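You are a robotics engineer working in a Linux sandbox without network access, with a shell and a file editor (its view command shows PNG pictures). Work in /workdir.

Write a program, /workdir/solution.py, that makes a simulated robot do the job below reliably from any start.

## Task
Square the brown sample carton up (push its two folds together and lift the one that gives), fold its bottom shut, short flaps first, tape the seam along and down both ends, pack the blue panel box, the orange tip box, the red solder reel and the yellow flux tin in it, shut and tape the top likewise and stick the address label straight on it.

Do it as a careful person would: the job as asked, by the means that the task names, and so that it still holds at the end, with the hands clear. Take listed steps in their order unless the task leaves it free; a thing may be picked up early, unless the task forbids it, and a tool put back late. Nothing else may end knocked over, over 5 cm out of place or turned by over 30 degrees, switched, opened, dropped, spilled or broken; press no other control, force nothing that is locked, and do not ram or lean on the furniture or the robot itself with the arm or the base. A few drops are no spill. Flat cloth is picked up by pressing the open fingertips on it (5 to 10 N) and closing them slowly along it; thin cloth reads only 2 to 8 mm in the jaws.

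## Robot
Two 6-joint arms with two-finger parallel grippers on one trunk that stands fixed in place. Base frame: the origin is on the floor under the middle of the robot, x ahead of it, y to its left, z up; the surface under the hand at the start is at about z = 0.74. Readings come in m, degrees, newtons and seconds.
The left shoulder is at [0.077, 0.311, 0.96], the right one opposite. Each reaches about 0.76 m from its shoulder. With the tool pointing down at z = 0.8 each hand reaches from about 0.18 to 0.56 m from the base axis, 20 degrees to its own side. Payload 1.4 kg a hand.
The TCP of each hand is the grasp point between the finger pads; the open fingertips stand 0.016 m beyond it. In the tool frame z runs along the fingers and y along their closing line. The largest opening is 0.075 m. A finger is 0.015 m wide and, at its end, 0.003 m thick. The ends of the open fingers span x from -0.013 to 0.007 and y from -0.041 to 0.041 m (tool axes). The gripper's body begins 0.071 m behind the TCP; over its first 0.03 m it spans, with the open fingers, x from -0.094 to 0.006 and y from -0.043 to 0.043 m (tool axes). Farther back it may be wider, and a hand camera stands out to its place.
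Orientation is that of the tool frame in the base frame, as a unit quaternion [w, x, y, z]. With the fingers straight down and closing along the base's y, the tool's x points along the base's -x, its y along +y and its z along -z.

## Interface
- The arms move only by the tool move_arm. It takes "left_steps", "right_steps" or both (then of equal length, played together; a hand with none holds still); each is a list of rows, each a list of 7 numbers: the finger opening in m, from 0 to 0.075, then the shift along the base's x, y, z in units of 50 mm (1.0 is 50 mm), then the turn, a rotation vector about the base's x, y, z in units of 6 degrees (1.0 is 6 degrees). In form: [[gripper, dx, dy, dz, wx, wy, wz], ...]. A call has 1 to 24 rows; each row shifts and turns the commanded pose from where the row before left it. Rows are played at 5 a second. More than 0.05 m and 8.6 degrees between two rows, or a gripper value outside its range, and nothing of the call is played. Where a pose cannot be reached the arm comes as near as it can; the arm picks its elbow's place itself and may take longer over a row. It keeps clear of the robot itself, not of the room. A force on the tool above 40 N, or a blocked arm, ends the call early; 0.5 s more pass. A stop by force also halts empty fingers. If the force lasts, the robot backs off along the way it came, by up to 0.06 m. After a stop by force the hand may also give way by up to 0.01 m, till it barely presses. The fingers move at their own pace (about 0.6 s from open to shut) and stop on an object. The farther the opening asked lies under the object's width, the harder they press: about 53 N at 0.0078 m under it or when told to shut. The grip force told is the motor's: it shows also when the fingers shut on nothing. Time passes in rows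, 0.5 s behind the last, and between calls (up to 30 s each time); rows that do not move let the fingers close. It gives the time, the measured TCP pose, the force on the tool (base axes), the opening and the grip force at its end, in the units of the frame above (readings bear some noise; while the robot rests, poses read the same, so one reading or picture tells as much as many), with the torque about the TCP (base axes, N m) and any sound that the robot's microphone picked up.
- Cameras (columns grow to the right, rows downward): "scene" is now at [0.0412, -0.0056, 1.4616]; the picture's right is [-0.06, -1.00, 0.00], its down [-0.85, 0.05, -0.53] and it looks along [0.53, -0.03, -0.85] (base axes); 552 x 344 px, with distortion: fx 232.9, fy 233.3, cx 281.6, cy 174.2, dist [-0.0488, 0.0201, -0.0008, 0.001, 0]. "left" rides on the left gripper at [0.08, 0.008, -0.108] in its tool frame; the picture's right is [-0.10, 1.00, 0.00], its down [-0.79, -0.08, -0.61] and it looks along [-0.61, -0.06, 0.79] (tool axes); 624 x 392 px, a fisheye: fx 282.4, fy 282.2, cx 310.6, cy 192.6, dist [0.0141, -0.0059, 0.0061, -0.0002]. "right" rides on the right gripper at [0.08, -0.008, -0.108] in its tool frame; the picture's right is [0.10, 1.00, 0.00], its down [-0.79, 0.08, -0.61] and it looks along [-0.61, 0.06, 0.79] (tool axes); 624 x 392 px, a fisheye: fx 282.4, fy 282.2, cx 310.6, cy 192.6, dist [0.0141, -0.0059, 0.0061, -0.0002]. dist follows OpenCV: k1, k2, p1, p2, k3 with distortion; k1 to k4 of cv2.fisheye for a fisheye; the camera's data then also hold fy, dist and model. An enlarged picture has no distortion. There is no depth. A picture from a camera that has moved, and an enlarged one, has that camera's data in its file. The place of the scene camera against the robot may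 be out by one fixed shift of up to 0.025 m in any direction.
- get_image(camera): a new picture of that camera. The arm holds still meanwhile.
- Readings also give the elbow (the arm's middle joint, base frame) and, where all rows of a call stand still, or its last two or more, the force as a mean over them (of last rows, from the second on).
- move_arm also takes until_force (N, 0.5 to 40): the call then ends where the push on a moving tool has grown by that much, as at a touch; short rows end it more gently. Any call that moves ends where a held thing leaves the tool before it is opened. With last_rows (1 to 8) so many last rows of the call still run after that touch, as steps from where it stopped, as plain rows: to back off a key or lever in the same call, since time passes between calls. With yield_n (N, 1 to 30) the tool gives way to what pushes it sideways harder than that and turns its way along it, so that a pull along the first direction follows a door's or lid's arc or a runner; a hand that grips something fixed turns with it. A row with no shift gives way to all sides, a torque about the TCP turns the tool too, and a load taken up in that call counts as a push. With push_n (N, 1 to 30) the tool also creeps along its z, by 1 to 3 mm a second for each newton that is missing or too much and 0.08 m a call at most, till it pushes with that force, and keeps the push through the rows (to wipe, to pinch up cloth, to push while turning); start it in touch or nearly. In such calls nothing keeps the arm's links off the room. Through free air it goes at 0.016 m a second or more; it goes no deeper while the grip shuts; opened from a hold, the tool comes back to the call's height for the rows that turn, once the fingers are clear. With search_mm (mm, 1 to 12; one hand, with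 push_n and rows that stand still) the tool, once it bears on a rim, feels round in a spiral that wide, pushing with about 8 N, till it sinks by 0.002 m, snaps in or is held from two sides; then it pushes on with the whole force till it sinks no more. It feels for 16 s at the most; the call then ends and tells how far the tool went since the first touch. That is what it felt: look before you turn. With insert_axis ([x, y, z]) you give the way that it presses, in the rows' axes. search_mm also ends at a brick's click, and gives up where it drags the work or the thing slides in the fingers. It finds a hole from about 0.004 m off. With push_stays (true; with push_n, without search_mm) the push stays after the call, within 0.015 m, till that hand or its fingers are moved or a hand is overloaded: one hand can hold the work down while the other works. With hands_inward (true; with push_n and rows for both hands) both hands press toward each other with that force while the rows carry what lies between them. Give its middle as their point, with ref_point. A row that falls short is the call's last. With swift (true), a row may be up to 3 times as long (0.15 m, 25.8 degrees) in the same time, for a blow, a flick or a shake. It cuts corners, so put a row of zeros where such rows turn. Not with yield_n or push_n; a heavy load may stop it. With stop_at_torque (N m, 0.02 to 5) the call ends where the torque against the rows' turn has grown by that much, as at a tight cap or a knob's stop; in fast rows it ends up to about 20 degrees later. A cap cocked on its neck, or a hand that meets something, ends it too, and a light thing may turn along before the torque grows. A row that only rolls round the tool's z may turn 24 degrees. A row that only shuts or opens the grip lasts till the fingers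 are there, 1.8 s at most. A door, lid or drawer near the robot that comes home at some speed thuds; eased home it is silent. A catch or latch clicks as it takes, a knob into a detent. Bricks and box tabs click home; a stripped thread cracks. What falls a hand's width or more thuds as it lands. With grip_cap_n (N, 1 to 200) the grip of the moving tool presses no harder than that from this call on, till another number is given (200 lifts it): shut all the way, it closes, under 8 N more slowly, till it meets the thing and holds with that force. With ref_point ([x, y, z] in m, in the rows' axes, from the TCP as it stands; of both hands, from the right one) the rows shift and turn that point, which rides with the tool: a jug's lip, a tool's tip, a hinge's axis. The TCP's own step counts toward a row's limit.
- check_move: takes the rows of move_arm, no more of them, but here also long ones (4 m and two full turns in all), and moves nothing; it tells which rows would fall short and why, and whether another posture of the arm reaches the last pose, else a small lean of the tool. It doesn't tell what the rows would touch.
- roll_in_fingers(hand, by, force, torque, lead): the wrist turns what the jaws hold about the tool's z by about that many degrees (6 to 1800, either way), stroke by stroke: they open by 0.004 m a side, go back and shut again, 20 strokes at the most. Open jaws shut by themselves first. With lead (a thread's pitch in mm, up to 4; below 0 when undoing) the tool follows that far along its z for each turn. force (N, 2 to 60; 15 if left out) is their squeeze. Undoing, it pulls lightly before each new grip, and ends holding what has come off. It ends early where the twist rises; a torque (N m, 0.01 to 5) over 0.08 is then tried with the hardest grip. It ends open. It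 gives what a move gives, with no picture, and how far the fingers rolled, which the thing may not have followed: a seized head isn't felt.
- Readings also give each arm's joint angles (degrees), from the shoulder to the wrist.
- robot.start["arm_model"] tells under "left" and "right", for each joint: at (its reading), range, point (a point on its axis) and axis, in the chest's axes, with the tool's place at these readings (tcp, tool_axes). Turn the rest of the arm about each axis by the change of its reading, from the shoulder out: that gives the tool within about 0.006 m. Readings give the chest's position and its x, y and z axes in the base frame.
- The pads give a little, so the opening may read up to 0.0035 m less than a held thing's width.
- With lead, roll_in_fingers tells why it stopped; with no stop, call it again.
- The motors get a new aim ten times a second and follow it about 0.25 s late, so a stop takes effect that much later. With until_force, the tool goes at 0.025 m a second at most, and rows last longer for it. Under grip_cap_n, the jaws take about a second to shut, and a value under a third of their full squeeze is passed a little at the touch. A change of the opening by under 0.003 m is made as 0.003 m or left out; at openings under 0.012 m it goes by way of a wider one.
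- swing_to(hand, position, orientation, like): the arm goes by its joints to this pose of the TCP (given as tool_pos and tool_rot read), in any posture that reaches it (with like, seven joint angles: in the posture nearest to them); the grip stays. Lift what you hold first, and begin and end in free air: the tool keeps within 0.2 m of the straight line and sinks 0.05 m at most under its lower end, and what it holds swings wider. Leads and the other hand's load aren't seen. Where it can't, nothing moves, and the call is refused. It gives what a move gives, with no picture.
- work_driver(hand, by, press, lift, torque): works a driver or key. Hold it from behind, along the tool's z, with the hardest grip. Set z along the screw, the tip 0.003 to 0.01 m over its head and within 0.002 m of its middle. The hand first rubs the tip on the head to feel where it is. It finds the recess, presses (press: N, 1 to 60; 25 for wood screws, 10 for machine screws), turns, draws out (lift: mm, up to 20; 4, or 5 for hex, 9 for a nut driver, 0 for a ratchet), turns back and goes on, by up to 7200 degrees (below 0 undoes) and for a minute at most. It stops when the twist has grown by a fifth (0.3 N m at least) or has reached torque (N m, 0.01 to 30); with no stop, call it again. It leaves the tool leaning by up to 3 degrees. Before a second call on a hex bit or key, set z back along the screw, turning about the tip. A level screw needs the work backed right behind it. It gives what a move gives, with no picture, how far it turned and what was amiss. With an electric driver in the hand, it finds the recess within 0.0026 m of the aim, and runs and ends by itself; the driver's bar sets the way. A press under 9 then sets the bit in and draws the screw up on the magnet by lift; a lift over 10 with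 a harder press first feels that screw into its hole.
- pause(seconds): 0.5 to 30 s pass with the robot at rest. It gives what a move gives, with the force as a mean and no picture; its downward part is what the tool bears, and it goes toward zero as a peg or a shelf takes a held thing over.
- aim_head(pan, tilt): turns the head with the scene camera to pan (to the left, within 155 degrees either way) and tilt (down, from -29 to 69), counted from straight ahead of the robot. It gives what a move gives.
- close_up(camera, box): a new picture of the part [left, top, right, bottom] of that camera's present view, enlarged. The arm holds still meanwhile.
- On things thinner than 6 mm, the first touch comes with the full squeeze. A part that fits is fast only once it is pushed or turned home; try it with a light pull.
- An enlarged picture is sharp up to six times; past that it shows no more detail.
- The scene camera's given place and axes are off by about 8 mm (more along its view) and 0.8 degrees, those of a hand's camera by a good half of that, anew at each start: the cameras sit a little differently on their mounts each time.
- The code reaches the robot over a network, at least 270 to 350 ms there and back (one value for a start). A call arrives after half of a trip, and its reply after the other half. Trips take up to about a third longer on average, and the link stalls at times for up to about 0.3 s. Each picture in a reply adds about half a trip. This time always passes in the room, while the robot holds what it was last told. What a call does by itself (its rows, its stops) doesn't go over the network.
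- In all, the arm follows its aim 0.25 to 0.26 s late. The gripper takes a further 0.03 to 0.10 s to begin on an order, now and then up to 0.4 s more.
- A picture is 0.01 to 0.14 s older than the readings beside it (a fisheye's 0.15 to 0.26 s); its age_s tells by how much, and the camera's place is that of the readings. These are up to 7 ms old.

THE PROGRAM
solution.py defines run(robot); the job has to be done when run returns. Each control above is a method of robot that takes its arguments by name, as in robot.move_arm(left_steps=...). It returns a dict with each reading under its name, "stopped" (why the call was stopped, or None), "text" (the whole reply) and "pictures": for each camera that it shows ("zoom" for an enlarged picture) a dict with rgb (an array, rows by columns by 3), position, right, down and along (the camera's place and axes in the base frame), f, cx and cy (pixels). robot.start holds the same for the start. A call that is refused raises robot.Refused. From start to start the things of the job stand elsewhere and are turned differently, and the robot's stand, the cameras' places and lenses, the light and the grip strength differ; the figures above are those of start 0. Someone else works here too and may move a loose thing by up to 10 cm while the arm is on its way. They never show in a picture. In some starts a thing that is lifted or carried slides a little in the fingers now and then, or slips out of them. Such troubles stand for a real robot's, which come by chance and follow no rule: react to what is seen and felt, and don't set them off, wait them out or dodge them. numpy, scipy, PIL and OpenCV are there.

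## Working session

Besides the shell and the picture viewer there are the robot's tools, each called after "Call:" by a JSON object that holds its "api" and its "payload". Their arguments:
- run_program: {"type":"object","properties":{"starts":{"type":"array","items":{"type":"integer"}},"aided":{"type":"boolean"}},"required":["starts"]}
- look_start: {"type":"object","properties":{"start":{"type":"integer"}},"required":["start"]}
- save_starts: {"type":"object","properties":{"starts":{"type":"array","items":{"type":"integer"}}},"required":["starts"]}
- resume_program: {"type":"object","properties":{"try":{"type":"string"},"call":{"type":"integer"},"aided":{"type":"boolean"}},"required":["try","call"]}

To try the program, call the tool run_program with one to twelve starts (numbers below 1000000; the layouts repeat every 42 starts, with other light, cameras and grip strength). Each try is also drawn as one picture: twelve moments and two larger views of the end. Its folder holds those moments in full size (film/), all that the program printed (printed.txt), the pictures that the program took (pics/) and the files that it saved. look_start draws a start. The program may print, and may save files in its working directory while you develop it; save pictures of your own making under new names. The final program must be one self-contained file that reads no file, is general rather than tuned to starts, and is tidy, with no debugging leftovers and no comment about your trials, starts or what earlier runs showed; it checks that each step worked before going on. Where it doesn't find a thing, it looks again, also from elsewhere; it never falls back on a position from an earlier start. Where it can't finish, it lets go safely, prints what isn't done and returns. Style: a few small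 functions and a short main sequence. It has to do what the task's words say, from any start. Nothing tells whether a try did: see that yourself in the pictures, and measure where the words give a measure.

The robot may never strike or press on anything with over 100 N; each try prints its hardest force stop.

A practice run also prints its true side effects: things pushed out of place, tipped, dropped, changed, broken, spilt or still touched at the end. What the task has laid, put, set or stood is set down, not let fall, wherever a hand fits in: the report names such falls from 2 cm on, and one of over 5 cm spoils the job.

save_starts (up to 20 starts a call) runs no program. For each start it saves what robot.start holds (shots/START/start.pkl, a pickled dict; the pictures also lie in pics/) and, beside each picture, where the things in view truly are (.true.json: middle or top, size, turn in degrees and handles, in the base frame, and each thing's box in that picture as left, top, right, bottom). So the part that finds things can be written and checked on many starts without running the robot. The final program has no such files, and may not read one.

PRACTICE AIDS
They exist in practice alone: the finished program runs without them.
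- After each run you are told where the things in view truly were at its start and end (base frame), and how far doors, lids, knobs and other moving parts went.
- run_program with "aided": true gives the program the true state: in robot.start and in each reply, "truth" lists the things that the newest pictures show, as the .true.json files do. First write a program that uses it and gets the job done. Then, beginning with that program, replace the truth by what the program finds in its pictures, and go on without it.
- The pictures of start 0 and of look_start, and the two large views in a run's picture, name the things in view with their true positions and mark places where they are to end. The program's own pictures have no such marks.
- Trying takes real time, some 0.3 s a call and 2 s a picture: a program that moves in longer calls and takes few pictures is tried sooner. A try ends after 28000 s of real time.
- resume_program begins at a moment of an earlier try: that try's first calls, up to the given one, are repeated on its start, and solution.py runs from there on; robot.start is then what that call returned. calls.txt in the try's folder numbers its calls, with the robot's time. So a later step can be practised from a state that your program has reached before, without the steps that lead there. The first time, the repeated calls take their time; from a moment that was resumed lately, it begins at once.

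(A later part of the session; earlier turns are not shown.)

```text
truly, parts that move: brown sample carton left bottom flap turns from 90 (shut) to 0 (open) degrees: 0 at the start, 0 to 156 on the way, 89.7 at the end; brown sample carton front bottom flap turns from 90 (shut) to 0 (open) degrees: 0 at the start, 0 to 90.5 on the way, 90 at the end; brown sample carton left wall turns from 90 (shut) to 0 (open) degrees: 2 at the start, 2 to 135 on the way, 89.3 at the end; brown sample carton back bottom flap turns from 90 (shut) to 0 (open) degrees: 0 at the start, -2.7 to 90.4 on the way, 90 at the end; brown sample carton left top flap turns from 90 (shut) to 0 (open) degrees: 0 at the start, -41.3 to 132.6 on the way, 89.7 at the end; brown sample carton front top flap turns from 90 (shut) to 0 (open) degrees: 0 at the start, -0.4 to 90.3 on the way, 89.9 at the end; brown sample carton right bottom flap turns from 90 (shut) to 0 (open) degrees: -0 at the start, -0 to 143.8 on the way, 89.7 at the end; brown sample carton back wall turns from 90 (shut) to 0 (open) degrees: 178 at the start, 45 to 178 on the way, 90.7 at the end

start 23: the program ran to its end; ended at 2437 s after 1250 calls; force stops 0; side effects: none; picture: runs/145_start23/film.png
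truly, at the start (base frame, m): brown sample carton middle [0.46, 0.0, 0.742], turned -90.0 degrees; blue panel box middle [0.686, -0.088, 0.759], turned 115.0 degrees; brown sample carton inside top [0.418, 0.0, 0.818], turned -90.0 degrees; orange tip box middle [0.647, -0.53, 0.752], turned -159.0 degrees; red solder reel middle [0.664, 0.248, 0.756], turned 150.0 degrees; yellow flux tin middle [0.479, -0.566, 0.755], turned 130.0 degrees; address label middle [0.398, 0.235, 0.815], turned -90.0 degrees; red tape gun middle [0.469, -0.356, 0.769], turned 10.0 degrees; label feeder middle [0.431, 0.235, 0.777], turned -90.0 degrees; brown sample carton right bottom flap middle [0.377, -0.185, 0.744], turned to -0.0 degrees (shut 90.0, open 0.0)
truly, at the end (base frame, m): brown sample carton middle [0.439, 0.036, 0.79], turned -41.0 degrees; blue panel box middle [0.36, -0.035, 0.765], turned -42.0 degrees; brown sample carton inside top [0.389, -0.022, 0.748], turned -41.0 degrees; orange tip box middle [0.433, -0.021, 0.759], turned 141.0 degrees; red solder reel middle [0.346, 0.05, 0.763], turned -40.0 degrees; yellow flux tin middle [0.424, -0.084, 0.762], turned 122.0 degrees; address label middle [0.375, -0.057, 0.84], turned -131.0 degrees; red tape gun middle [0.468, -0.351, 0.769], turned 14.0 degrees; label feeder middle [0.431, 0.235, 0.777], turned -90.0 degrees; brown sample carton back wall middle [0.339, -0.081, 0.79], turned to 90.1 degrees (shut 90.0, open 0.0); brown sample carton back top flap middle [0.364, -0.052, 0.838], turned to 89.4 degrees (shut 90.0, open 0.0); brown sample carton right top flap middle [0.445, -0.07, 0.834], turned to 89.7 degrees (shut 90.0, open 0.0); brown sample carton left wall middle [0.305, 0.05, 0.79], turned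 to 89.9 degrees (shut 90.0, open 0.0); brown sample carton left top flap middle [0.334, 0.026, 0.834], turned to 89.7 degrees (shut 90.0, open 0.0); brown sample carton right wall middle [0.474, -0.095, 0.79], turned to 89.9 degrees (shut 90.0, open 0.0); brown sample carton back bottom flap middle [0.364, -0.052, 0.742], turned to 90.0 degrees (shut 90.0, open 0.0)
truly, parts that move: brown sample carton right bottom flap turns from 90 (shut) to 0 (open) degrees: -0 at the start, -0 to 150.3 on the way, 89.7 at the end; brown sample carton back bottom flap turns from 90 (shut) to 0 (open) degrees: 0 at the start, -3.8 to 90.3 on the way, 90 at the end; brown sample carton right wall turns from 90 (shut) to 0 (open) degrees: 2 at the start, 2 to 135 on the way, 89.9 at the end; brown sample carton back wall turns from 90 (shut) to 0 (open) degrees: 178 at the start, 45 to 178 on the way, 90.1 at the end; brown sample carton back top flap turns from 90 (shut) to 0 (open) degrees: 0 at the start, -1.5 to 90.3 on the way, 89.4 at the end; brown sample carton front top flap turns from 90 (shut) to 0 (open) degrees: 0 at the start, -1.5 to 90.3 on the way, 90 at the end; brown sample carton left wall turns from 90 (shut) to 0 (open) degrees: 2 at the start, 2 to 135 on the way, 89.9 at the end; brown sample carton left top flap turns from 90 (shut) to 0 (open) degrees: 0 at the start, -76 to 129.1 on the way, 89.7 at the end

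start 24: the program ran to its end; ended at 1939 s after 994 calls; force stops 0; side effects: none; picture: runs/145_start24/film.png
truly, at the start (base frame, m): brown sample carton middle [0.307, 0.098, 0.742], turned -82.0 degrees; blue panel box middle [0.533, 0.3, 0.759], turned 174.0 degrees; brown sample carton inside top [0.265, 0.092, 0.818], turned -82.0 degrees; orange tip box middle [0.259, -0.423, 0.752], turned 12.0 degrees; red solder reel middle [0.437, 0.327, 0.756], turned 95.0 degrees; yellow flux tin middle [0.602, -0.414, 0.755], turned 30.0 degrees; address label middle [0.289, 0.346, 0.815], turned -99.0 degrees; label feeder middle [0.321, 0.341, 0.777], turned -99.0 degrees; red tape gun middle [0.369, -0.256, 0.769], turned 10.0 degrees; brown sample carton right bottom flap middle [0.251, -0.097, 0.744], turned to -0.0 degrees (shut 90.0, open 0.0); brown sample carton right wall middle [0.333, -0.085, 0.744], turned to 2.0 degrees (shut 90.0, open 0.0); brown sample carton back bottom flap middle [0.242, -0.062, 0.751], turned to 0.0 degrees (shut 90.0, open 0.0); brown sample carton left wall middle [0.302, 0.133, 0.748], turned to 2.0 degrees (shut 90.0, open 0.0); brown sample carton left bottom flap middle [0.22, 0.121, 0.748], turned to 0.0 degrees (shut 90.0, open 0.0); brown sample carton back wall middle [0.328, -0.05, 0.751], turned to 178.0 degrees (shut 90.0, open 0.0); brown sample carton right top flap middle [0.414, -0.073, 0.744], turned to -0.0 degrees (shut 90.0, open 0.0)
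truly, at the end (base frame, m): brown sample carton middle [0.437, 0.035, 0.79], turned -41.0 degrees; blue panel box middle [0.361, -0.029, 0.765], turned -38.0 degrees; brown sample carton inside top [0.387, -0.023, 0.748], turned -41.0 degrees; orange tip box middle [0.434, -0.02, 0.759], turned -44.0 degrees; red solder reel middle [0.343, 0.047, 0.763], turned -130.0 degrees; yellow flux tin middle [0.424, -0.084, 0.762], turned 23.0 degrees; address label middle [0.359, -0.044, 0.842], turned -135.0 degrees; label feeder middle [0.321, 0.341, 0.777], turned -99.0 degrees; red tape gun middle [0.37, -0.253, 0.769], turned 12.0 degrees; brown sample carton back wall middle [0.337, -0.081, 0.79], turned to 90.1 degrees (shut 90.0, open 0.0); brown sample carton back top flap middle [0.362, -0.053, 0.84], turned to 87.4 degrees (shut 90.0, open 0.0); brown sample carton right top flap middle [0.443, -0.071, 0.834], turned to 89.6 degrees (shut 90.0, open 0.0); brown sample carton left wall middle [0.302, 0.05, 0.79], turned to 89.9 degrees (shut 90.0, open 0.0); brown sample carton left top flap middle [0.331, 0.025, 0.834], turned to 89.6 degrees (shut 90.0, open 0.0); brown sample carton right wall middle [0.472, -0.096, 0.79], turned to 89.9 degrees (shut 90.0, open 0.0); brown sample carton back bottom flap middle [0.362, -0.053, 0.742], turned to 90.0 degrees (shut 90.0, open 0.0)
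truly, parts that move: brown sample carton right bottom flap turns from 90 (shut) to 0 (open) degrees: -0 at the start, -0 to 151.7 on the way, 89.7 at the end; brown sample carton right wall turns from 90 (shut) to 0 (open) degrees: 2 at the start, 2 to 135 on the way, 89.9 at the end; brown sample carton back bottom flap turns from 90 (shut) to 0 (open) degrees: 0 at the start, -4.4 to 90.3 on the way, 90 at the end; brown sample carton left wall turns from 90 (shut) to 0 (open) degrees: 2 at the start, 2 to 135 on the way, 89.9 at the end; brown sample carton left bottom flap turns from 90 (shut) to 0 (open) degrees: 0 at the start, 0 to 140.6 on the way, 89.7 at the end; brown sample carton back wall turns from 90 (shut) to 0 (open) degrees: 178 at the start, 45 to 178 on the way, 90.1 at the end; brown sample carton right top flap turns from 90 (shut) to 0 (open) degrees: -0 at the start, -72 to 127.7 on the way, 89.6 at the end; brown sample carton left top flap turns from 90 (shut) to 0 (open) degrees: 0 at the start, -75.6 to 129.2 on the way, 89.6 at the end

start 25: the program ran to its end; ended at 603 s after 330 calls; force stops 2, the hardest at 40 N; side effects: none; picture: runs/145_start25/film.png
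truly, at the start (base frame, m): blue panel box middle [0.676, -0.099, 0.759], turned 72.0 degrees; brown sample carton inside top [0.397, -0.047, 0.818], turned -100.0 degrees; orange tip box middle [0.604, -0.563, 0.752], turned -1.0 degrees; red solder reel middle [0.612, 0.261, 0.756], turned -170.0 degrees; yellow flux tin middle [0.648, -0.21, 0.755], turned -133.0 degrees; address label middle [0.446, 0.196, 0.815], turned -100.0 degrees; brown sample carton back bottom flap middle [0.327, -0.186, 0.751], turned to 0.0 degrees (shut 90.0, open 0.0); brown sample carton left bottom flap middle [0.363, -0.005, 0.748], turned to 0.0 degrees (shut 90.0, open 0.0); brown sample carton back wall middle [0.411, -0.202, 0.751], turned to 178.0 degrees (shut 90.0, open 0.0); brown sample carton front bottom flap middle [0.353, -0.039, 0.742], turned to 0.0 degrees (shut 90.0, open 0.0); brown sample carton left wall middle [0.445, -0.02, 0.748], turned to 2.0 degrees (shut 90.0, open 0.0); brown sample carton back top flap middle [0.496, -0.217, 0.751], turned to 0.0 degrees (shut 90.0, open 0.0); label feeder middle [0.478, 0.19, 0.777], turned -100.0 degrees; brown sample carton front top flap middle [0.523, -0.07, 0.742], turned to 0.0 degrees (shut 90.0, open 0.0); brown sample carton left top flap middle [0.526, -0.034, 0.748], turned to 0.0 degrees (shut 90.0, open 0.0); red tape gun middle [0.469, -0.406, 0.769], turned 10.0 degrees
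truly, at the end (base frame, m): brown sample carton middle [0.386, -0.025, 0.742], turned -85.0 degrees; blue panel box middle [0.538, 0.371, 0.759], turned 102.0 degrees; brown sample carton inside top [0.344, -0.028, 0.818], turned -85.0 degrees; orange tip box middle [0.604, -0.563, 0.752], turned -1.0 degrees; red solder reel middle [0.612, 0.261, 0.756], turned -170.0 degrees; yellow flux tin middle [0.648, -0.21, 0.755], turned -133.0 degrees; address label middle [0.446, 0.196, 0.815], turned -100.0 degrees; brown sample carton right wall middle [0.401, -0.208, 0.76], turned to 14.0 degrees (shut 90.0, open 0.0); brown sample carton back wall middle [0.398, -0.17, 0.782], turned to 166.0 degrees (shut 90.0, open 0.0); brown sample carton left wall middle [0.383, 0.013, 0.764], turned to 14.0 degrees (shut 90.0, open 0.0); brown sample carton right top flap middle [0.483, -0.201, 0.76], turned to 0.0 degrees (shut 90.0, open 0.0); brown sample carton right bottom flap middle [0.319, -0.214, 0.76], turned to 0.0 degrees (shut 90.0, open 0.0); brown sample carton left bottom flap middle [0.301, 0.006, 0.764], turned to -0.0 degrees (shut 90.0, open 0.0); brown sample carton back top flap middle [0.484, -0.163, 0.782], turned to 0.3 degrees (shut 90.0, open 0.0); brown sample carton back bottom flap middle [0.312, -0.177, 0.782], turned to 0.4 degrees (shut 90.0, open 0.0); label feeder middle [0.478, 0.19, 0.777], turned -100.0 degrees
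truly, parts that move: brown sample carton back bottom flap turns from 90 (shut) to 0 (open) degrees: 0 at the start, 0 to 0.4 on the way, 0.4 at the end; brown sample carton left bottom flap turns from 90 (shut) to 0 (open) degrees: 0 at the start, 0 to 0.1 on the way, -0 at the end; brown sample carton back wall turns from 90 (shut) to 0 (open) degrees: 178 at the start, 92.3 to 178 on the way, 166 at the end; brown sample carton front bottom flap turns from 90 (shut) to 0 (open) degrees: 0 at the start, -0.1 to 0.5 on the way, 0.2 at the end; brown sample carton left wall turns from 90 (shut) to 0 (open) degrees: 2 at the start, 2 to 87.7 on the way, 14 at the end; brown sample carton back top flap turns from 90 (shut) to 0 (open) degrees: 0 at the start, 0 to 0.4 on the way, 0.3 at the end; brown sample carton front top flap turns from 90 (shut) to 0 (open) degrees: 0 at the start, 0 to 0.1 on the way, 0.1 at the end; brown sample carton left top flap turns from 90 (shut) to 0 (open) degrees: 0 at the start, 0 to 0.4 on the way, 0.1 at the end

start 26: the program ran to its end; ended at 2406 s after 1199 calls; force stops 1, the hardest at 40 N; side effects: none; picture: runs/145_start26/film.png
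truly, at the start (base frame, m): blue panel box middle [0.694, 0.144, 0.759], turned 163.0 degrees; brown sample carton inside top [0.459, -0.025, 0.818], turned -110.0 degrees; orange tip box middle [0.715, -0.486, 0.752], turned -150.0 degrees; red solder reel middle [0.616, 0.38, 0.756], turned 151.0 degrees; yellow flux tin middle [0.409, -0.555, 0.755], turned 105.0 degrees; address label middle [0.423, 0.217, 0.815], turned -70.0 degrees; label feeder middle [0.454, 0.228, 0.777], turned -70.0 degrees; brown sample carton left bottom flap middle [0.433, 0.022, 0.748], turned to 0.0 degrees (shut 90.0, open 0.0); brown sample carton front bottom flap middle [0.417, -0.01, 0.742], turned to 0.0 degrees (shut 90.0, open 0.0); brown sample carton back bottom flap middle [0.365, -0.15, 0.751], turned to 0.0 degrees (shut 90.0, open 0.0); brown sample carton back wall middle [0.446, -0.18, 0.751], turned to 178.0 degrees (shut 90.0, open 0.0); brown sample carton left wall middle [0.511, -0.007, 0.748], turned to 2.0 degrees (shut 90.0, open 0.0); brown sample carton back top flap middle [0.527, -0.21, 0.751], turned to 0.0 degrees (shut 90.0, open 0.0); brown sample carton left top flap middle [0.588, -0.035, 0.748], turned to 0.0 degrees (shut 90.0, open 0.0); red tape gun middle [0.469, -0.406, 0.769], turned 10.0 degrees; brown sample carton front top flap middle [0.579, -0.07, 0.742], turned to 0.0 degrees (shut 90.0, open 0.0)
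truly, at the end (base frame, m): brown sample carton middle [0.438, 0.015, 0.79], turned -43.0 degrees; blue panel box middle [0.363, -0.057, 0.765], turned -43.0 degrees; brown sample carton inside top [0.386, -0.041, 0.748], turned -43.0 degrees; orange tip box middle [0.425, -0.04, 0.763], turned 131.0 degrees; red solder reel middle [0.354, 0.027, 0.763], turned -82.0 degrees; yellow flux tin middle [0.412, -0.1, 0.762], turned 73.0 degrees; address label middle [0.37, -0.068, 0.84], turned -132.0 degrees; red tape gun middle [0.471, -0.407, 0.769], turned 9.0 degrees; label feeder middle [0.454, 0.228, 0.777], turned -70.0 degrees; brown sample carton back wall middle [0.334, -0.098, 0.79], turned to 90.2 degrees (shut 90.0, open 0.0); brown sample carton back top flap middle [0.36, -0.07, 0.838], turned to 89.9 degrees (shut 90.0, open 0.0); brown sample carton right top flap middle [0.441, -0.091, 0.834], turned to 89.7 degrees (shut 90.0, open 0.0); brown sample carton right wall middle [0.469, -0.117, 0.79], turned to 89.8 degrees (shut 90.0, open 0.0); brown sample carton left wall middle [0.304, 0.035, 0.79], turned to 89.8 degrees (shut 90.0, open 0.0); brown sample carton back bottom flap middle [0.36, -0.07, 0.742], turned to 90.0 degrees (shut 90.0, open 0.0); brown sample carton left top flap middle [0.332, 0.009, 0.834], turned to 89.7 degrees (shut 90.0, open 0.0)
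truly, parts that move: brown sample carton left bottom flap turns from 90 (shut) to 0 (open) degrees: 0 at the start, -0.1 to 152.2 on the way, 89.7 at the end; brown sample carton front bottom flap turns from 90 (shut) to 0 (open) degrees: 0 at the start, 0 to 90.5 on the way, 90 at the end; brown sample carton back bottom flap turns from 90 (shut) to 0 (open) degrees: 0 at the start, -4.2 to 90.5 on the way, 90 at the end; brown sample carton back wall turns from 90 (shut) to 0 (open) degrees: 178 at the start, 45.3 to 178 on the way, 90.2 at the end; brown sample carton left wall turns from 90 (shut) to 0 (open) degrees: 2 at the start, 2 to 134.7 on the way, 89.8 at the end; brown sample carton back top flap turns from 90 (shut) to 0 (open) degrees: 0 at the start, -0.9 to 90.3 on the way, 89.9 at the end; brown sample carton left top flap turns from 90 (shut) to 0 (open) degrees: 0 at the start, -76.1 to 135.2 on the way, 89.7 at the end; brown sample carton front top flap turns from 90 (shut) to 0 (open) degrees: 0 at the start, -0.4 to 90.3 on the way, 90 at the end

start 27: the program ran to its end; ended at 1959 s after 997 calls; force stops 0; side effects: so label is still touched; picture: runs/145_start27/film.png
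truly, at the start (base frame, m): blue panel box middle [0.541, 0.239, 0.759], turned 46.0 degrees; brown sample carton inside top [0.318, 0.1, 0.818], turned -90.0 degrees; orange tip box middle [0.572, -0.303, 0.752], turned -88.0 degrees; red solder reel middle [0.561, 0.062, 0.756], turned 69.0 degrees; yellow flux tin middle [0.555, -0.407, 0.755], turned 121.0 degrees; address label middle [0.298, 0.335, 0.815], turned -90.0 degrees; brown sample carton left wall middle [0.36, 0.135, 0.748], turned to 2.0 degrees (shut 90.0, open 0.0); brown sample carton back bottom flap middle [0.274, -0.05, 0.751], turned to 0.0 degrees (shut 90.0, open 0.0); brown sample carton back wall middle [0.36, -0.05, 0.751], turned to 178.0 degrees (shut 90.0, open 0.0); brown sample carton left bottom flap middle [0.278, 0.135, 0.748], turned to 0.0 degrees (shut 90.0, open 0.0); brown sample carton left top flap middle [0.442, 0.135, 0.748], turned to 0.0 degrees (shut 90.0, open 0.0); red tape gun middle [0.369, -0.256, 0.769], turned 10.0 degrees; brown sample carton front bottom flap middle [0.274, 0.1, 0.742], turned to 0.0 degrees (shut 90.0, open 0.0); brown sample carton front top flap middle [0.446, 0.1, 0.742], turned to 0.0 degrees (shut 90.0, open 0.0); label feeder middle [0.331, 0.335, 0.777], turned -90.0 degrees; brown sample carton back top flap middle [0.446, -0.05, 0.751], turned to 0.0 degrees (shut 90.0, open 0.0)
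truly, at the end (base frame, m): brown sample carton middle [0.434, 0.043, 0.79], turned -39.0 degrees; blue panel box middle [0.363, -0.038, 0.764], turned 138.0 degrees; brown sample carton inside top [0.385, -0.017, 0.748], turned -39.0 degrees; orange tip box middle [0.421, -0.013, 0.758], turned 142.0 degrees; red solder reel middle [0.347, 0.052, 0.763], turned -126.0 degrees; yellow flux tin middle [0.417, -0.078, 0.762], turned 91.0 degrees; address label middle [0.246, -0.39, 0.955], turned -59.0 degrees; brown sample carton back top flap middle [0.361, -0.047, 0.838], turned to 90.0 degrees (shut 90.0, open 0.0); brown sample carton left top flap middle [0.328, 0.03, 0.834], turned to 89.7 degrees (shut 90.0, open 0.0); brown sample carton front top flap middle [0.41, 0.013, 0.838], turned to 89.9 degrees (shut 90.0, open 0.0); brown sample carton right top flap middle [0.442, -0.063, 0.834], turned to 89.7 degrees (shut 90.0, open 0.0); brown sample carton back wall middle [0.336, -0.076, 0.79], turned to 90.0 degrees (shut 90.0, open 0.0); brown sample carton left wall middle [0.299, 0.054, 0.79], turned to 90.0 degrees (shut 90.0, open 0.0); brown sample carton back bottom flap middle [0.361, -0.047, 0.742], turned to 90.0 degrees (shut 90.0, open 0.0); brown sample carton left bottom flap middle [0.328, 0.03, 0.745], turned to 89.7 degrees (shut 90.0, open 0.0); brown sample carton right wall middle [0.472, -0.088, 0.79], turned to 90.0 degrees (shut 90.0, open 0.0)
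truly, parts that move: brown sample carton left wall turns from 90 (shut) to 0 (open) degrees: 2 at the start, 2 to 135 on the way, 90 at the end; brown sample carton back bottom flap turns from 90 (shut) to 0 (open) degrees: 0 at the start, -6.6 to 90.5 on the way, 90 at the end; brown sample carton back wall turns from 90 (shut) to 0 (open) degrees: 178 at the start, 45 to 178 on the way, 90 at the end; brown sample carton left bottom flap turns from 90 (shut) to 0 (open) degrees: 0 at the start, 0 to 145.6 on the way, 89.7 at the end; brown sample carton left top flap turns from 90 (shut) to 0 (open) degrees: 0 at the start, -77.9 to 135.2 on the way, 89.7 at the end; brown sample carton front bottom flap turns from 90 (shut) to 0 (open) degrees: 0 at the start, 0 to 90.4 on the way, 90 at the end; brown sample carton front top flap turns from 90 (shut) to 0 (open) degrees: 0 at the start, -0.5 to 90.3 on the way, 89.9 at the end; brown sample carton back top flap turns from 90 (shut) to 0 (open) degrees: 0 at the start, -1.1 to 90.3 on the way, 90 at the end

start 28: the program ran to its end; ended at 2147 s after 1126 calls; force stops 2, the hardest at 40 N; side effects: none; picture: runs/145_start28/film.png
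truly, at the start (base frame, m): brown sample carton middle [0.396, 0.061, 0.742], turned -63.0 degrees; blue panel box middle [0.606, -0.013, 0.759], turned -66.0 degrees; brown sample carton inside top [0.359, 0.041, 0.818], turned -63.0 degrees; orange tip box middle [0.626, -0.455, 0.752], turned -10.0 degrees; red solder reel middle [0.49, 0.253, 0.756], turned -152.0 degrees; yellow flux tin middle [0.384, -0.452, 0.755], turned 10.0 degrees; address label middle [0.33, 0.324, 0.815], turned -91.0 degrees; label feeder middle [0.363, 0.323, 0.777], turned -91.0 degrees; red tape gun middle [0.419, -0.306, 0.769], turned 10.0 degrees; brown sample carton left top flap middle [0.453, 0.13, 0.748], turned to 0.0 degrees (shut 90.0, open 0.0); brown sample carton left wall middle [0.38, 0.092, 0.748], turned to 2.0 degrees (shut 90.0, open 0.0); brown sample carton right bottom flap middle [0.408, -0.141, 0.744], turned to -0.0 degrees (shut 90.0, open 0.0)
truly, at the end (base frame, m): brown sample carton middle [0.437, 0.041, 0.79], turned -34.0 degrees; blue panel box middle [0.382, -0.047, 0.764], turned 145.0 degrees; brown sample carton inside top [0.394, -0.022, 0.748], turned -34.0 degrees; orange tip box middle [0.448, -0.015, 0.759], turned -40.0 degrees; red solder reel middle [0.36, 0.022, 0.763], turned -26.0 degrees; yellow flux tin middle [0.438, -0.082, 0.762], turned -1.0 degrees; address label middle [0.384, -0.042, 0.84], turned -114.0 degrees; label feeder middle [0.368, 0.281, 0.777], turned -81.0 degrees; red tape gun middle [0.486, -0.433, 0.769], turned 49.0 degrees; brown sample carton back wall middle [0.351, -0.086, 0.79], turned to 90.4 degrees (shut 90.0, open 0.0); brown sample carton back top flap middle [0.372, -0.055, 0.838], turned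 to 90.1 degrees (shut 90.0, open 0.0); brown sample carton left wall middle [0.301, 0.04, 0.79], turned to 89.6 degrees (shut 90.0, open 0.0); brown sample carton left top flap middle [0.333, 0.019, 0.834], turned to 89.8 degrees (shut 90.0, open 0.0); brown sample carton right top flap middle [0.455, -0.064, 0.834], turned to 89.8 degrees (shut 90.0, open 0.0); brown sample carton right wall middle [0.486, -0.086, 0.79], turned to 89.6 degrees (shut 90.0, open 0.0); brown sample carton front top flap middle [0.415, 0.009, 0.838], turned to 90.0 degrees (shut 90.0, open 0.0)
truly, parts that move: brown sample carton left top flap turns from 90 (shut) to 0 (open) degrees: 0 at the start, -75.6 to 135.2 on the way, 89.8 at the end; brown sample carton left wall turns from 90 (shut) to 0 (open) degrees: 2 at the start, 2 to 135 on the way, 89.6 at the end; brown sample carton right bottom flap turns from 90 (shut) to 0 (open) degrees: -0 at the start, -0 to 158.8 on the way, 89.7 at the end; brown sample carton left bottom flap turns from 90 (shut) to 0 (open) degrees: 0 at the start, 0 to 148.1 on the way, 89.7 at the end; brown sample carton back bottom flap turns from 90 (shut) to 0 (open) degrees: 0 at the start, -5.9 to 90.5 on the way, 90 at the end; brown sample carton back wall turns from 90 (shut) to 0 (open) degrees: 178 at the start, 45 to 178 on the way, 90.4 at the end; brown sample carton back top flap turns from 90 (shut) to 0 (open) degrees: 0 at the start, -1.1 to 90.3 on the way, 90.1 at the end; brown sample carton front top flap turns from 90 (shut) to 0 (open) degrees: 0 at the start, -0.6 to 90.3 on the way, 90 at the end

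start 29: the program ran to its end; ended at 1835 s after 971 calls; force stops 0; side effects: none; picture: runs/145_start29/film.png
truly, at the start (base frame, m): blue panel box middle [0.518, 0.328, 0.759], turned 108.0 degrees; brown sample carton inside top [0.403, 0.079, 0.818], turned -116.0 degrees; orange tip box middle [0.456, -0.469, 0.752], turned 63.0 degrees; red solder reel middle [0.378, 0.441, 0.756], turned -27.0 degrees; yellow flux tin middle [0.28, -0.462, 0.755], turned -92.0 degrees; address label middle [0.354, 0.296, 0.815], turned -116.0 degrees; red tape gun middle [0.419, -0.306, 0.769], turned 10.0 degrees; label feeder middle [0.384, 0.281, 0.777], turned -116.0 degrees; brown sample carton right top flap middle [0.433, -0.142, 0.744], turned to -0.0 degrees (shut 90.0, open 0.0); brown sample carton right wall middle [0.359, -0.106, 0.744], turned to 2.0 degrees (shut 90.0, open 0.0); brown sample carton back top flap middle [0.452, -0.113, 0.751], turned to 0.0 degrees (shut 90.0, open 0.0); brown sample carton left bottom flap middle [0.383, 0.128, 0.748], turned to 0.0 degrees (shut 90.0, open 0.0); brown sample carton right bottom flap middle [0.285, -0.069, 0.744], turned to -0.0 degrees (shut 90.0, open 0.0); brown sample carton back wall middle [0.375, -0.074, 0.751], turned to 178.0 degrees (shut 90.0, open 0.0)
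truly, at the end (base frame, m): brown sample carton middle [0.434, 0.045, 0.79], turned -35.0 degrees; blue panel box middle [0.366, -0.041, 0.765], turned -33.0 degrees; brown sample carton inside top [0.39, -0.018, 0.748], turned -35.0 degrees; orange tip box middle [0.442, -0.013, 0.759], turned -36.0 degrees; red solder reel middle [0.347, 0.041, 0.763], turned 91.0 degrees; yellow flux tin middle [0.426, -0.075, 0.762], turned -139.0 degrees; address label middle [0.379, -0.047, 0.84], turned -123.0 degrees; label feeder middle [0.384, 0.281, 0.777], turned -116.0 degrees; red tape gun middle [0.421, -0.303, 0.769], turned 13.0 degrees; brown sample carton back wall middle [0.347, -0.082, 0.79], turned to 90.3 degrees (shut 90.0, open 0.0); brown sample carton back top flap middle [0.369, -0.051, 0.838], turned to 89.9 degrees (shut 90.0, open 0.0); brown sample carton left wall middle [0.299, 0.045, 0.79], turned to 89.7 degrees (shut 90.0, open 0.0); brown sample carton left top flap middle [0.33, 0.023, 0.834], turned to 89.7 degrees (shut 90.0, open 0.0); brown sample carton right top flap middle [0.451, -0.06, 0.834], turned to 89.7 degrees (shut 90.0, open 0.0)
truly, parts that move: brown sample carton right top flap turns from 90 (shut) to 0 (open) degrees: -0 at the start, -77.4 to 135.1 on the way, 89.7 at the end; brown sample carton right wall turns from 90 (shut) to 0 (open) degrees: 2 at the start, 2 to 135 on the way, 89.7 at the end; brown sample carton back top flap turns from 90 (shut) to 0 (open) degrees: 0 at the start, -1 to 90.3 on the way, 89.9 at the end; brown sample carton left bottom flap turns from 90 (shut) to 0 (open) degrees: 0 at the start, 0 to 146.4 on the way, 89.7 at the end; brown sample carton right bottom flap turns from 90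 (shut) to 0 (open) degrees: -0 at the start, -0 to 147.5 on the way, 89.7 at the end; brown sample carton back wall turns from 90 (shut) to 0 (open) degrees: 178 at the start, 45 to 178 on the way, 90.3 at the end; brown sample carton back bottom flap turns from 90 (shut) to 0 (open) degrees: 0 at the start, -2.5 to 90.3 on the way, 90 at the end; brown sample carton front bottom flap turns from 90 (shut) to 0 (open) degrees: 0 at the start, 0 to 90.3 on the way, 90 at the end

start 30: the program ran to its end; ended at 1880 s after 969 calls; force stops 0; side effects: none; picture: runs/145_start30/film.png
truly, at the start (base frame, m): brown sample carton middle [0.405, -0.1, 0.742], turned 1.0 degrees; blue panel box middle [0.628, 0.214, 0.759], turned -117.0 degrees; brown sample carton inside top [0.406, -0.142, 0.818], turned 1.0 degrees; orange tip box middle [0.583, -0.56, 0.752], turned 174.0 degrees; red solder reel middle [0.657, 0.386, 0.756], turned -165.0 degrees; yellow flux tin middle [0.394, -0.526, 0.755], turned -19.0 degrees; address label middle [0.423, 0.258, 0.815], turned -103.0 degrees; brown sample carton left bottom flap middle [0.372, -0.183, 0.748], turned to 0.0 degrees (shut 90.0, open 0.0); brown sample carton front bottom flap middle [0.407, -0.186, 0.742], turned to 0.0 degrees (shut 90.0, open 0.0); red tape gun middle [0.419, -0.356, 0.769], turned 10.0 degrees; brown sample carton left wall middle [0.37, -0.101, 0.748], turned to 2.0 degrees (shut 90.0, open 0.0); label feeder middle [0.455, 0.251, 0.777], turned -103.0 degrees; brown sample carton left top flap middle [0.368, -0.019, 0.748], turned to 0.0 degrees (shut 90.0, open 0.0); brown sample carton back bottom flap middle [0.557, -0.183, 0.751], turned to 0.0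 degrees (shut 90.0, open 0.0); brown sample carton front top flap middle [0.403, -0.014, 0.742], turned to 0.0 degrees (shut 90.0, open 0.0); brown sample carton back wall middle [0.555, -0.097, 0.751], turned to 178.0 degrees (shut 90.0, open 0.0)
truly, at the end (base frame, m): brown sample carton middle [0.443, 0.037, 0.79], turned -41.0 degrees; blue panel box middle [0.356, -0.041, 0.765], turned -33.0 degrees; brown sample carton inside top [0.393, -0.021, 0.748], turned -41.0 degrees; orange tip box middle [0.439, -0.018, 0.759], turned 140.0 degrees; red solder reel middle [0.359, 0.043, 0.763], turned -38.0 degrees; yellow flux tin middle [0.42, -0.085, 0.762], turned -55.0 degrees; address label middle [0.375, -0.051, 0.84], turned -130.0 degrees; red tape gun middle [0.416, -0.35, 0.769], turned 11.0 degrees; label feeder middle [0.455, 0.251, 0.777], turned -103.0 degrees; brown sample carton back wall middle [0.342, -0.079, 0.79], turned to 90.1 degrees (shut 90.0, open 0.0); brown sample carton back top flap middle [0.367, -0.05, 0.838], turned to 89.7 degrees (shut 90.0, open 0.0); brown sample carton left wall middle [0.308, 0.052, 0.79], turned to 89.9 degrees (shut 90.0, open 0.0); brown sample carton right top flap middle [0.448, -0.069, 0.834], turned to 89.7 degrees (shut 90.0, open 0.0); brown sample carton left top flap middle [0.337, 0.027, 0.834], turned to 89.7 degrees (shut 90.0, open 0.0); brown sample carton right wall middle [0.477, -0.095, 0.79], turned to 89.9 degrees (shut 90.0, open 0.0); brown sample carton back bottom flap middle [0.367, -0.05, 0.742], turned to 90.0 degrees (shut 90.0, open 0.0)
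truly, parts that move: brown sample carton left bottom flap turns from 90 (shut) to 0 (open) degrees: 0 at the start, 0 to 144.6 on the way, 89.7 at the end; brown sample carton front bottom flap turns from 90 (shut) to 0 (open) degrees: 0 at the start, 0 to 90.3 on the way, 90 at the end; brown sample carton left wall turns from 90 (shut) to 0 (open) degrees: 2 at the start, 2 to 135 on the way, 89.9 at the end; brown sample carton left top flap turns from 90 (shut) to 0 (open) degrees: 0 at the start, -76.1 to 129.1 on the way, 89.7 at the end; brown sample carton back bottom flap turns from 90 (shut) to 0 (open) degrees: 0 at the start, -3.1 to 90.3 on the way, 90 at the end; brown sample carton front top flap turns from 90 (shut) to 0 (open) degrees: 0 at the start, -0.5 to 90.3 on the way, 89.7 at the end; brown sample carton back wall turns from 90 (shut) to 0 (open) degrees: 178 at the start, 45 to 178 on the way, 90.1 at the end; brown sample carton back top flap turns from 90 (shut) to 0 (open) degrees: 0 at the start, -3.5 to 90.3 on the way, 89.7 at the end

start 31: the program ran to its end; ended at 1898 s after 991 calls; force stops 0; side effects: none; picture: runs/145_start31/film.png
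truly, at the start (base frame, m): blue panel box middle [0.56, 0.079, 0.759], turned 89.0 degrees; brown sample carton inside top [0.244, -0.036, 0.82], turned -107.0 degrees; orange tip box middle [0.558, -0.104, 0.752], turned 145.0 degrees; red solder reel middle [0.545, 0.191, 0.756], turned 60.0 degrees; yellow flux tin middle [0.479, -0.496, 0.755], turned 69.0 degrees; address label middle [0.425, 0.309, 0.815], turned -94.0 degrees; brown sample carton back wall middle [0.241, -0.191, 0.751], turned to 178.0 degrees (shut 90.0, open 0.0); brown sample carton back top flap middle [0.324, -0.216, 0.751], turned to 0.1 degrees (shut 90.0, open 0.0); brown sample carton front top flap middle [0.367, -0.072, 0.744], turned to 0.0 degrees (shut 90.0, open 0.0); brown sample carton left bottom flap middle [0.216, 0.01, 0.75], turned to 0.0 degrees (shut 90.0, open 0.0); brown sample carton back bottom flap middle [0.158, -0.166, 0.75], turned to 0.0 degrees (shut 90.0, open 0.0); brown sample carton left wall middle [0.295, -0.014, 0.75], turned to 2.0 degrees (shut 90.0, open 0.0); brown sample carton left top flap middle [0.373, -0.037, 0.75], turned to 0.0 degrees (shut 90.0, open 0.0); red tape gun middle [0.369, -0.306, 0.769], turned 10.0 degrees; brown sample carton front bottom flap middle [0.202, -0.022, 0.743], turned to 0.0 degrees (shut 90.0, open 0.0); label feeder middle [0.458, 0.307, 0.777], turned -94.0 degrees
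truly, at the end (base frame, m): brown sample carton middle [0.432, 0.049, 0.79], turned -38.0 degrees; blue panel box middle [0.363, -0.032, 0.764], turned -41.0 degrees; brown sample carton inside top [0.385, -0.012, 0.748], turned -38.0 degrees; orange tip box middle [0.441, -0.016, 0.759], turned 141.0 degrees; red solder reel middle [0.348, 0.053, 0.763], turned -147.0 degrees; yellow flux tin middle [0.419, -0.072, 0.762], turned 56.0 degrees; address label middle [0.368, -0.04, 0.841], turned -128.0 degrees; red tape gun middle [0.373, -0.311, 0.769], turned 11.0 degrees; label feeder middle [0.458, 0.307, 0.777], turned -94.0 degrees; brown sample carton back wall middle [0.337, -0.072, 0.79], turned to 89.7 degrees (shut 90.0, open 0.0); brown sample carton left wall middle [0.296, 0.057, 0.79], turned to 90.3 degrees (shut 90.0, open 0.0); brown sample carton left top flap middle [0.326, 0.033, 0.834], turned to 89.7 degrees (shut 90.0, open 0.0); brown sample carton back top flap middle [0.36, -0.042, 0.838], turned to 89.4 degrees (shut 90.0, open 0.0); brown sample carton right top flap middle [0.443, -0.057, 0.834], turned to 89.7 degrees (shut 90.0, open 0.0)
truly, parts that move: brown sample carton back wall turns from 90 (shut) to 0 (open) degrees: 178 at the start, 46.4 to 178 on the way, 89.7 at the end; brown sample carton back top flap turns from 90 (shut) to 0 (open) degrees: 0.1 at the start, -1.2 to 90.3 on the way, 89.4 at the end; brown sample carton front top flap turns from 90 (shut) to 0 (open) degrees: 0 at the start, -1 to 90.3 on the way, 89.9 at the end; brown sample carton left bottom flap turns from 90 (shut) to 0 (open) degrees: 0 at the start, -0.1 to 161.7 on the way, 89.7 at the end; brown sample carton back bottom flap turns from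 90 (shut) to 0 (open) degrees: 0 at the start, -1.7 to 90.3 on the way, 90 at the end; brown sample carton left wall turns from 90 (shut) to 0 (open) degrees: 2 at the start, 2 to 133.6 on the way, 90.3 at the end; brown sample carton left top flap turns from 90 (shut) to 0 (open) degrees: 0 at the start, -72.9 to 130.2 on the way, 89.7 at the end; brown sample carton front bottom flap turns from 90 (shut) to 0 (open) degrees: 0 at the start, -0.1 to 90.3 on the way, 90 at the end
```

```bash
cd /workdir; dev/s2 145 2>&1 | head -150
```

```text
--- 145_start20 over 520 t=999 
 ! 630 ['(right hand):  40 N']
 raise Trouble('the %s arm was stopped' % hand)
<run_path>.Trouble: the right arm was stopped
--- 145_start21 home 1127 t=2208  label skew 0.0 true [ 5 -30 100] -1.0
--- 145_start22 home 1051 t=1940  label skew 0.6241 true [ 1 -39 100] 0.0
 ! 750 ["left hand out of reach: row 1 (row 1: the arm can't take that pose from this posture; short by 0.009 m and
--- 145_start23 home 1250 t=2436  label skew 0.7074 true [ 12 -36 100] 0.0
 taped False [0, 0, 0, 5, 38, 38, 37, 36, 36, 38, 2]
--- 145_start24 home 994 t=1938  label skew -3.9789 true [ -7 -34 102] -4.0
--- 145_start25 aside 145 t=263 
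 ! 85 ['(left hand):  40 N']
 ! 168 ['(right hand): the held thing left the tool']
 moved carton 21 0.099
 ! 211 ['(left hand): the arm was blocked (hand on something outside)']
 ! 242 ['(left hand):  40 N']
 ! 293 ['(left hand): the arm was blocked (hand on something outside)']
 raise Trouble('the carton does not open')
--- 145_start26 home 1199 t=2406  label skew 1.5719 true [ 6 -31 100] 1.0
 ! 115 ['(left hand):  40 N']
 moved carton 19 0.396
 moved carton 85 1.103
 ! 209 ['(left hand): the arm was blocked (hand on something outside)']
 ! 210 ['(left hand): the arm was blocked (hand on something outside)']
 ! 212 ['(left hand): the arm was blocked (hand on something outside)']
 ! 213 ['(left hand): the arm was blocked (hand on something outside)']
--- 145_start27 tape2 921 t=1812 
 ! 596 ['the right forearm leant on something, up to 5 N']
 ! 597 ['the right forearm leant on something, up to 5 N']
 moved label feeder 856 0.000
 moved label feeder 854 0.000
 PRINT no label
 raise Trouble('the label is lost')
<run_path>.Trouble: the label is lost
--- 145_start28 tape2 1073 t=2050  label skew 9.4314 true [ 2 -21 100] 10.0
 moved carton 18 0.115
 PRINT kept old spot carton 0.143
 ! 1082 ['(left hand):  40 N']
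 ! 1083 ['(left hand):  40 N']
 raise Trouble('the label is not stuck on straight')
<run_path>.Trouble: the label is not stuck on straight
--- 145_start29 home 971 t=1834  label skew 2.5593 true [ 7 -30 100] 2.0
--- 145_start30 home 969 t=1879  label skew 0.7579 true [ 6 -34 100] 1.0
 ! 697 ['(left hand): the held thing left the tool']
--- 145_start31 home 991 t=1897  label skew 1.3263 true [ 4 -33 101] 0.0
```

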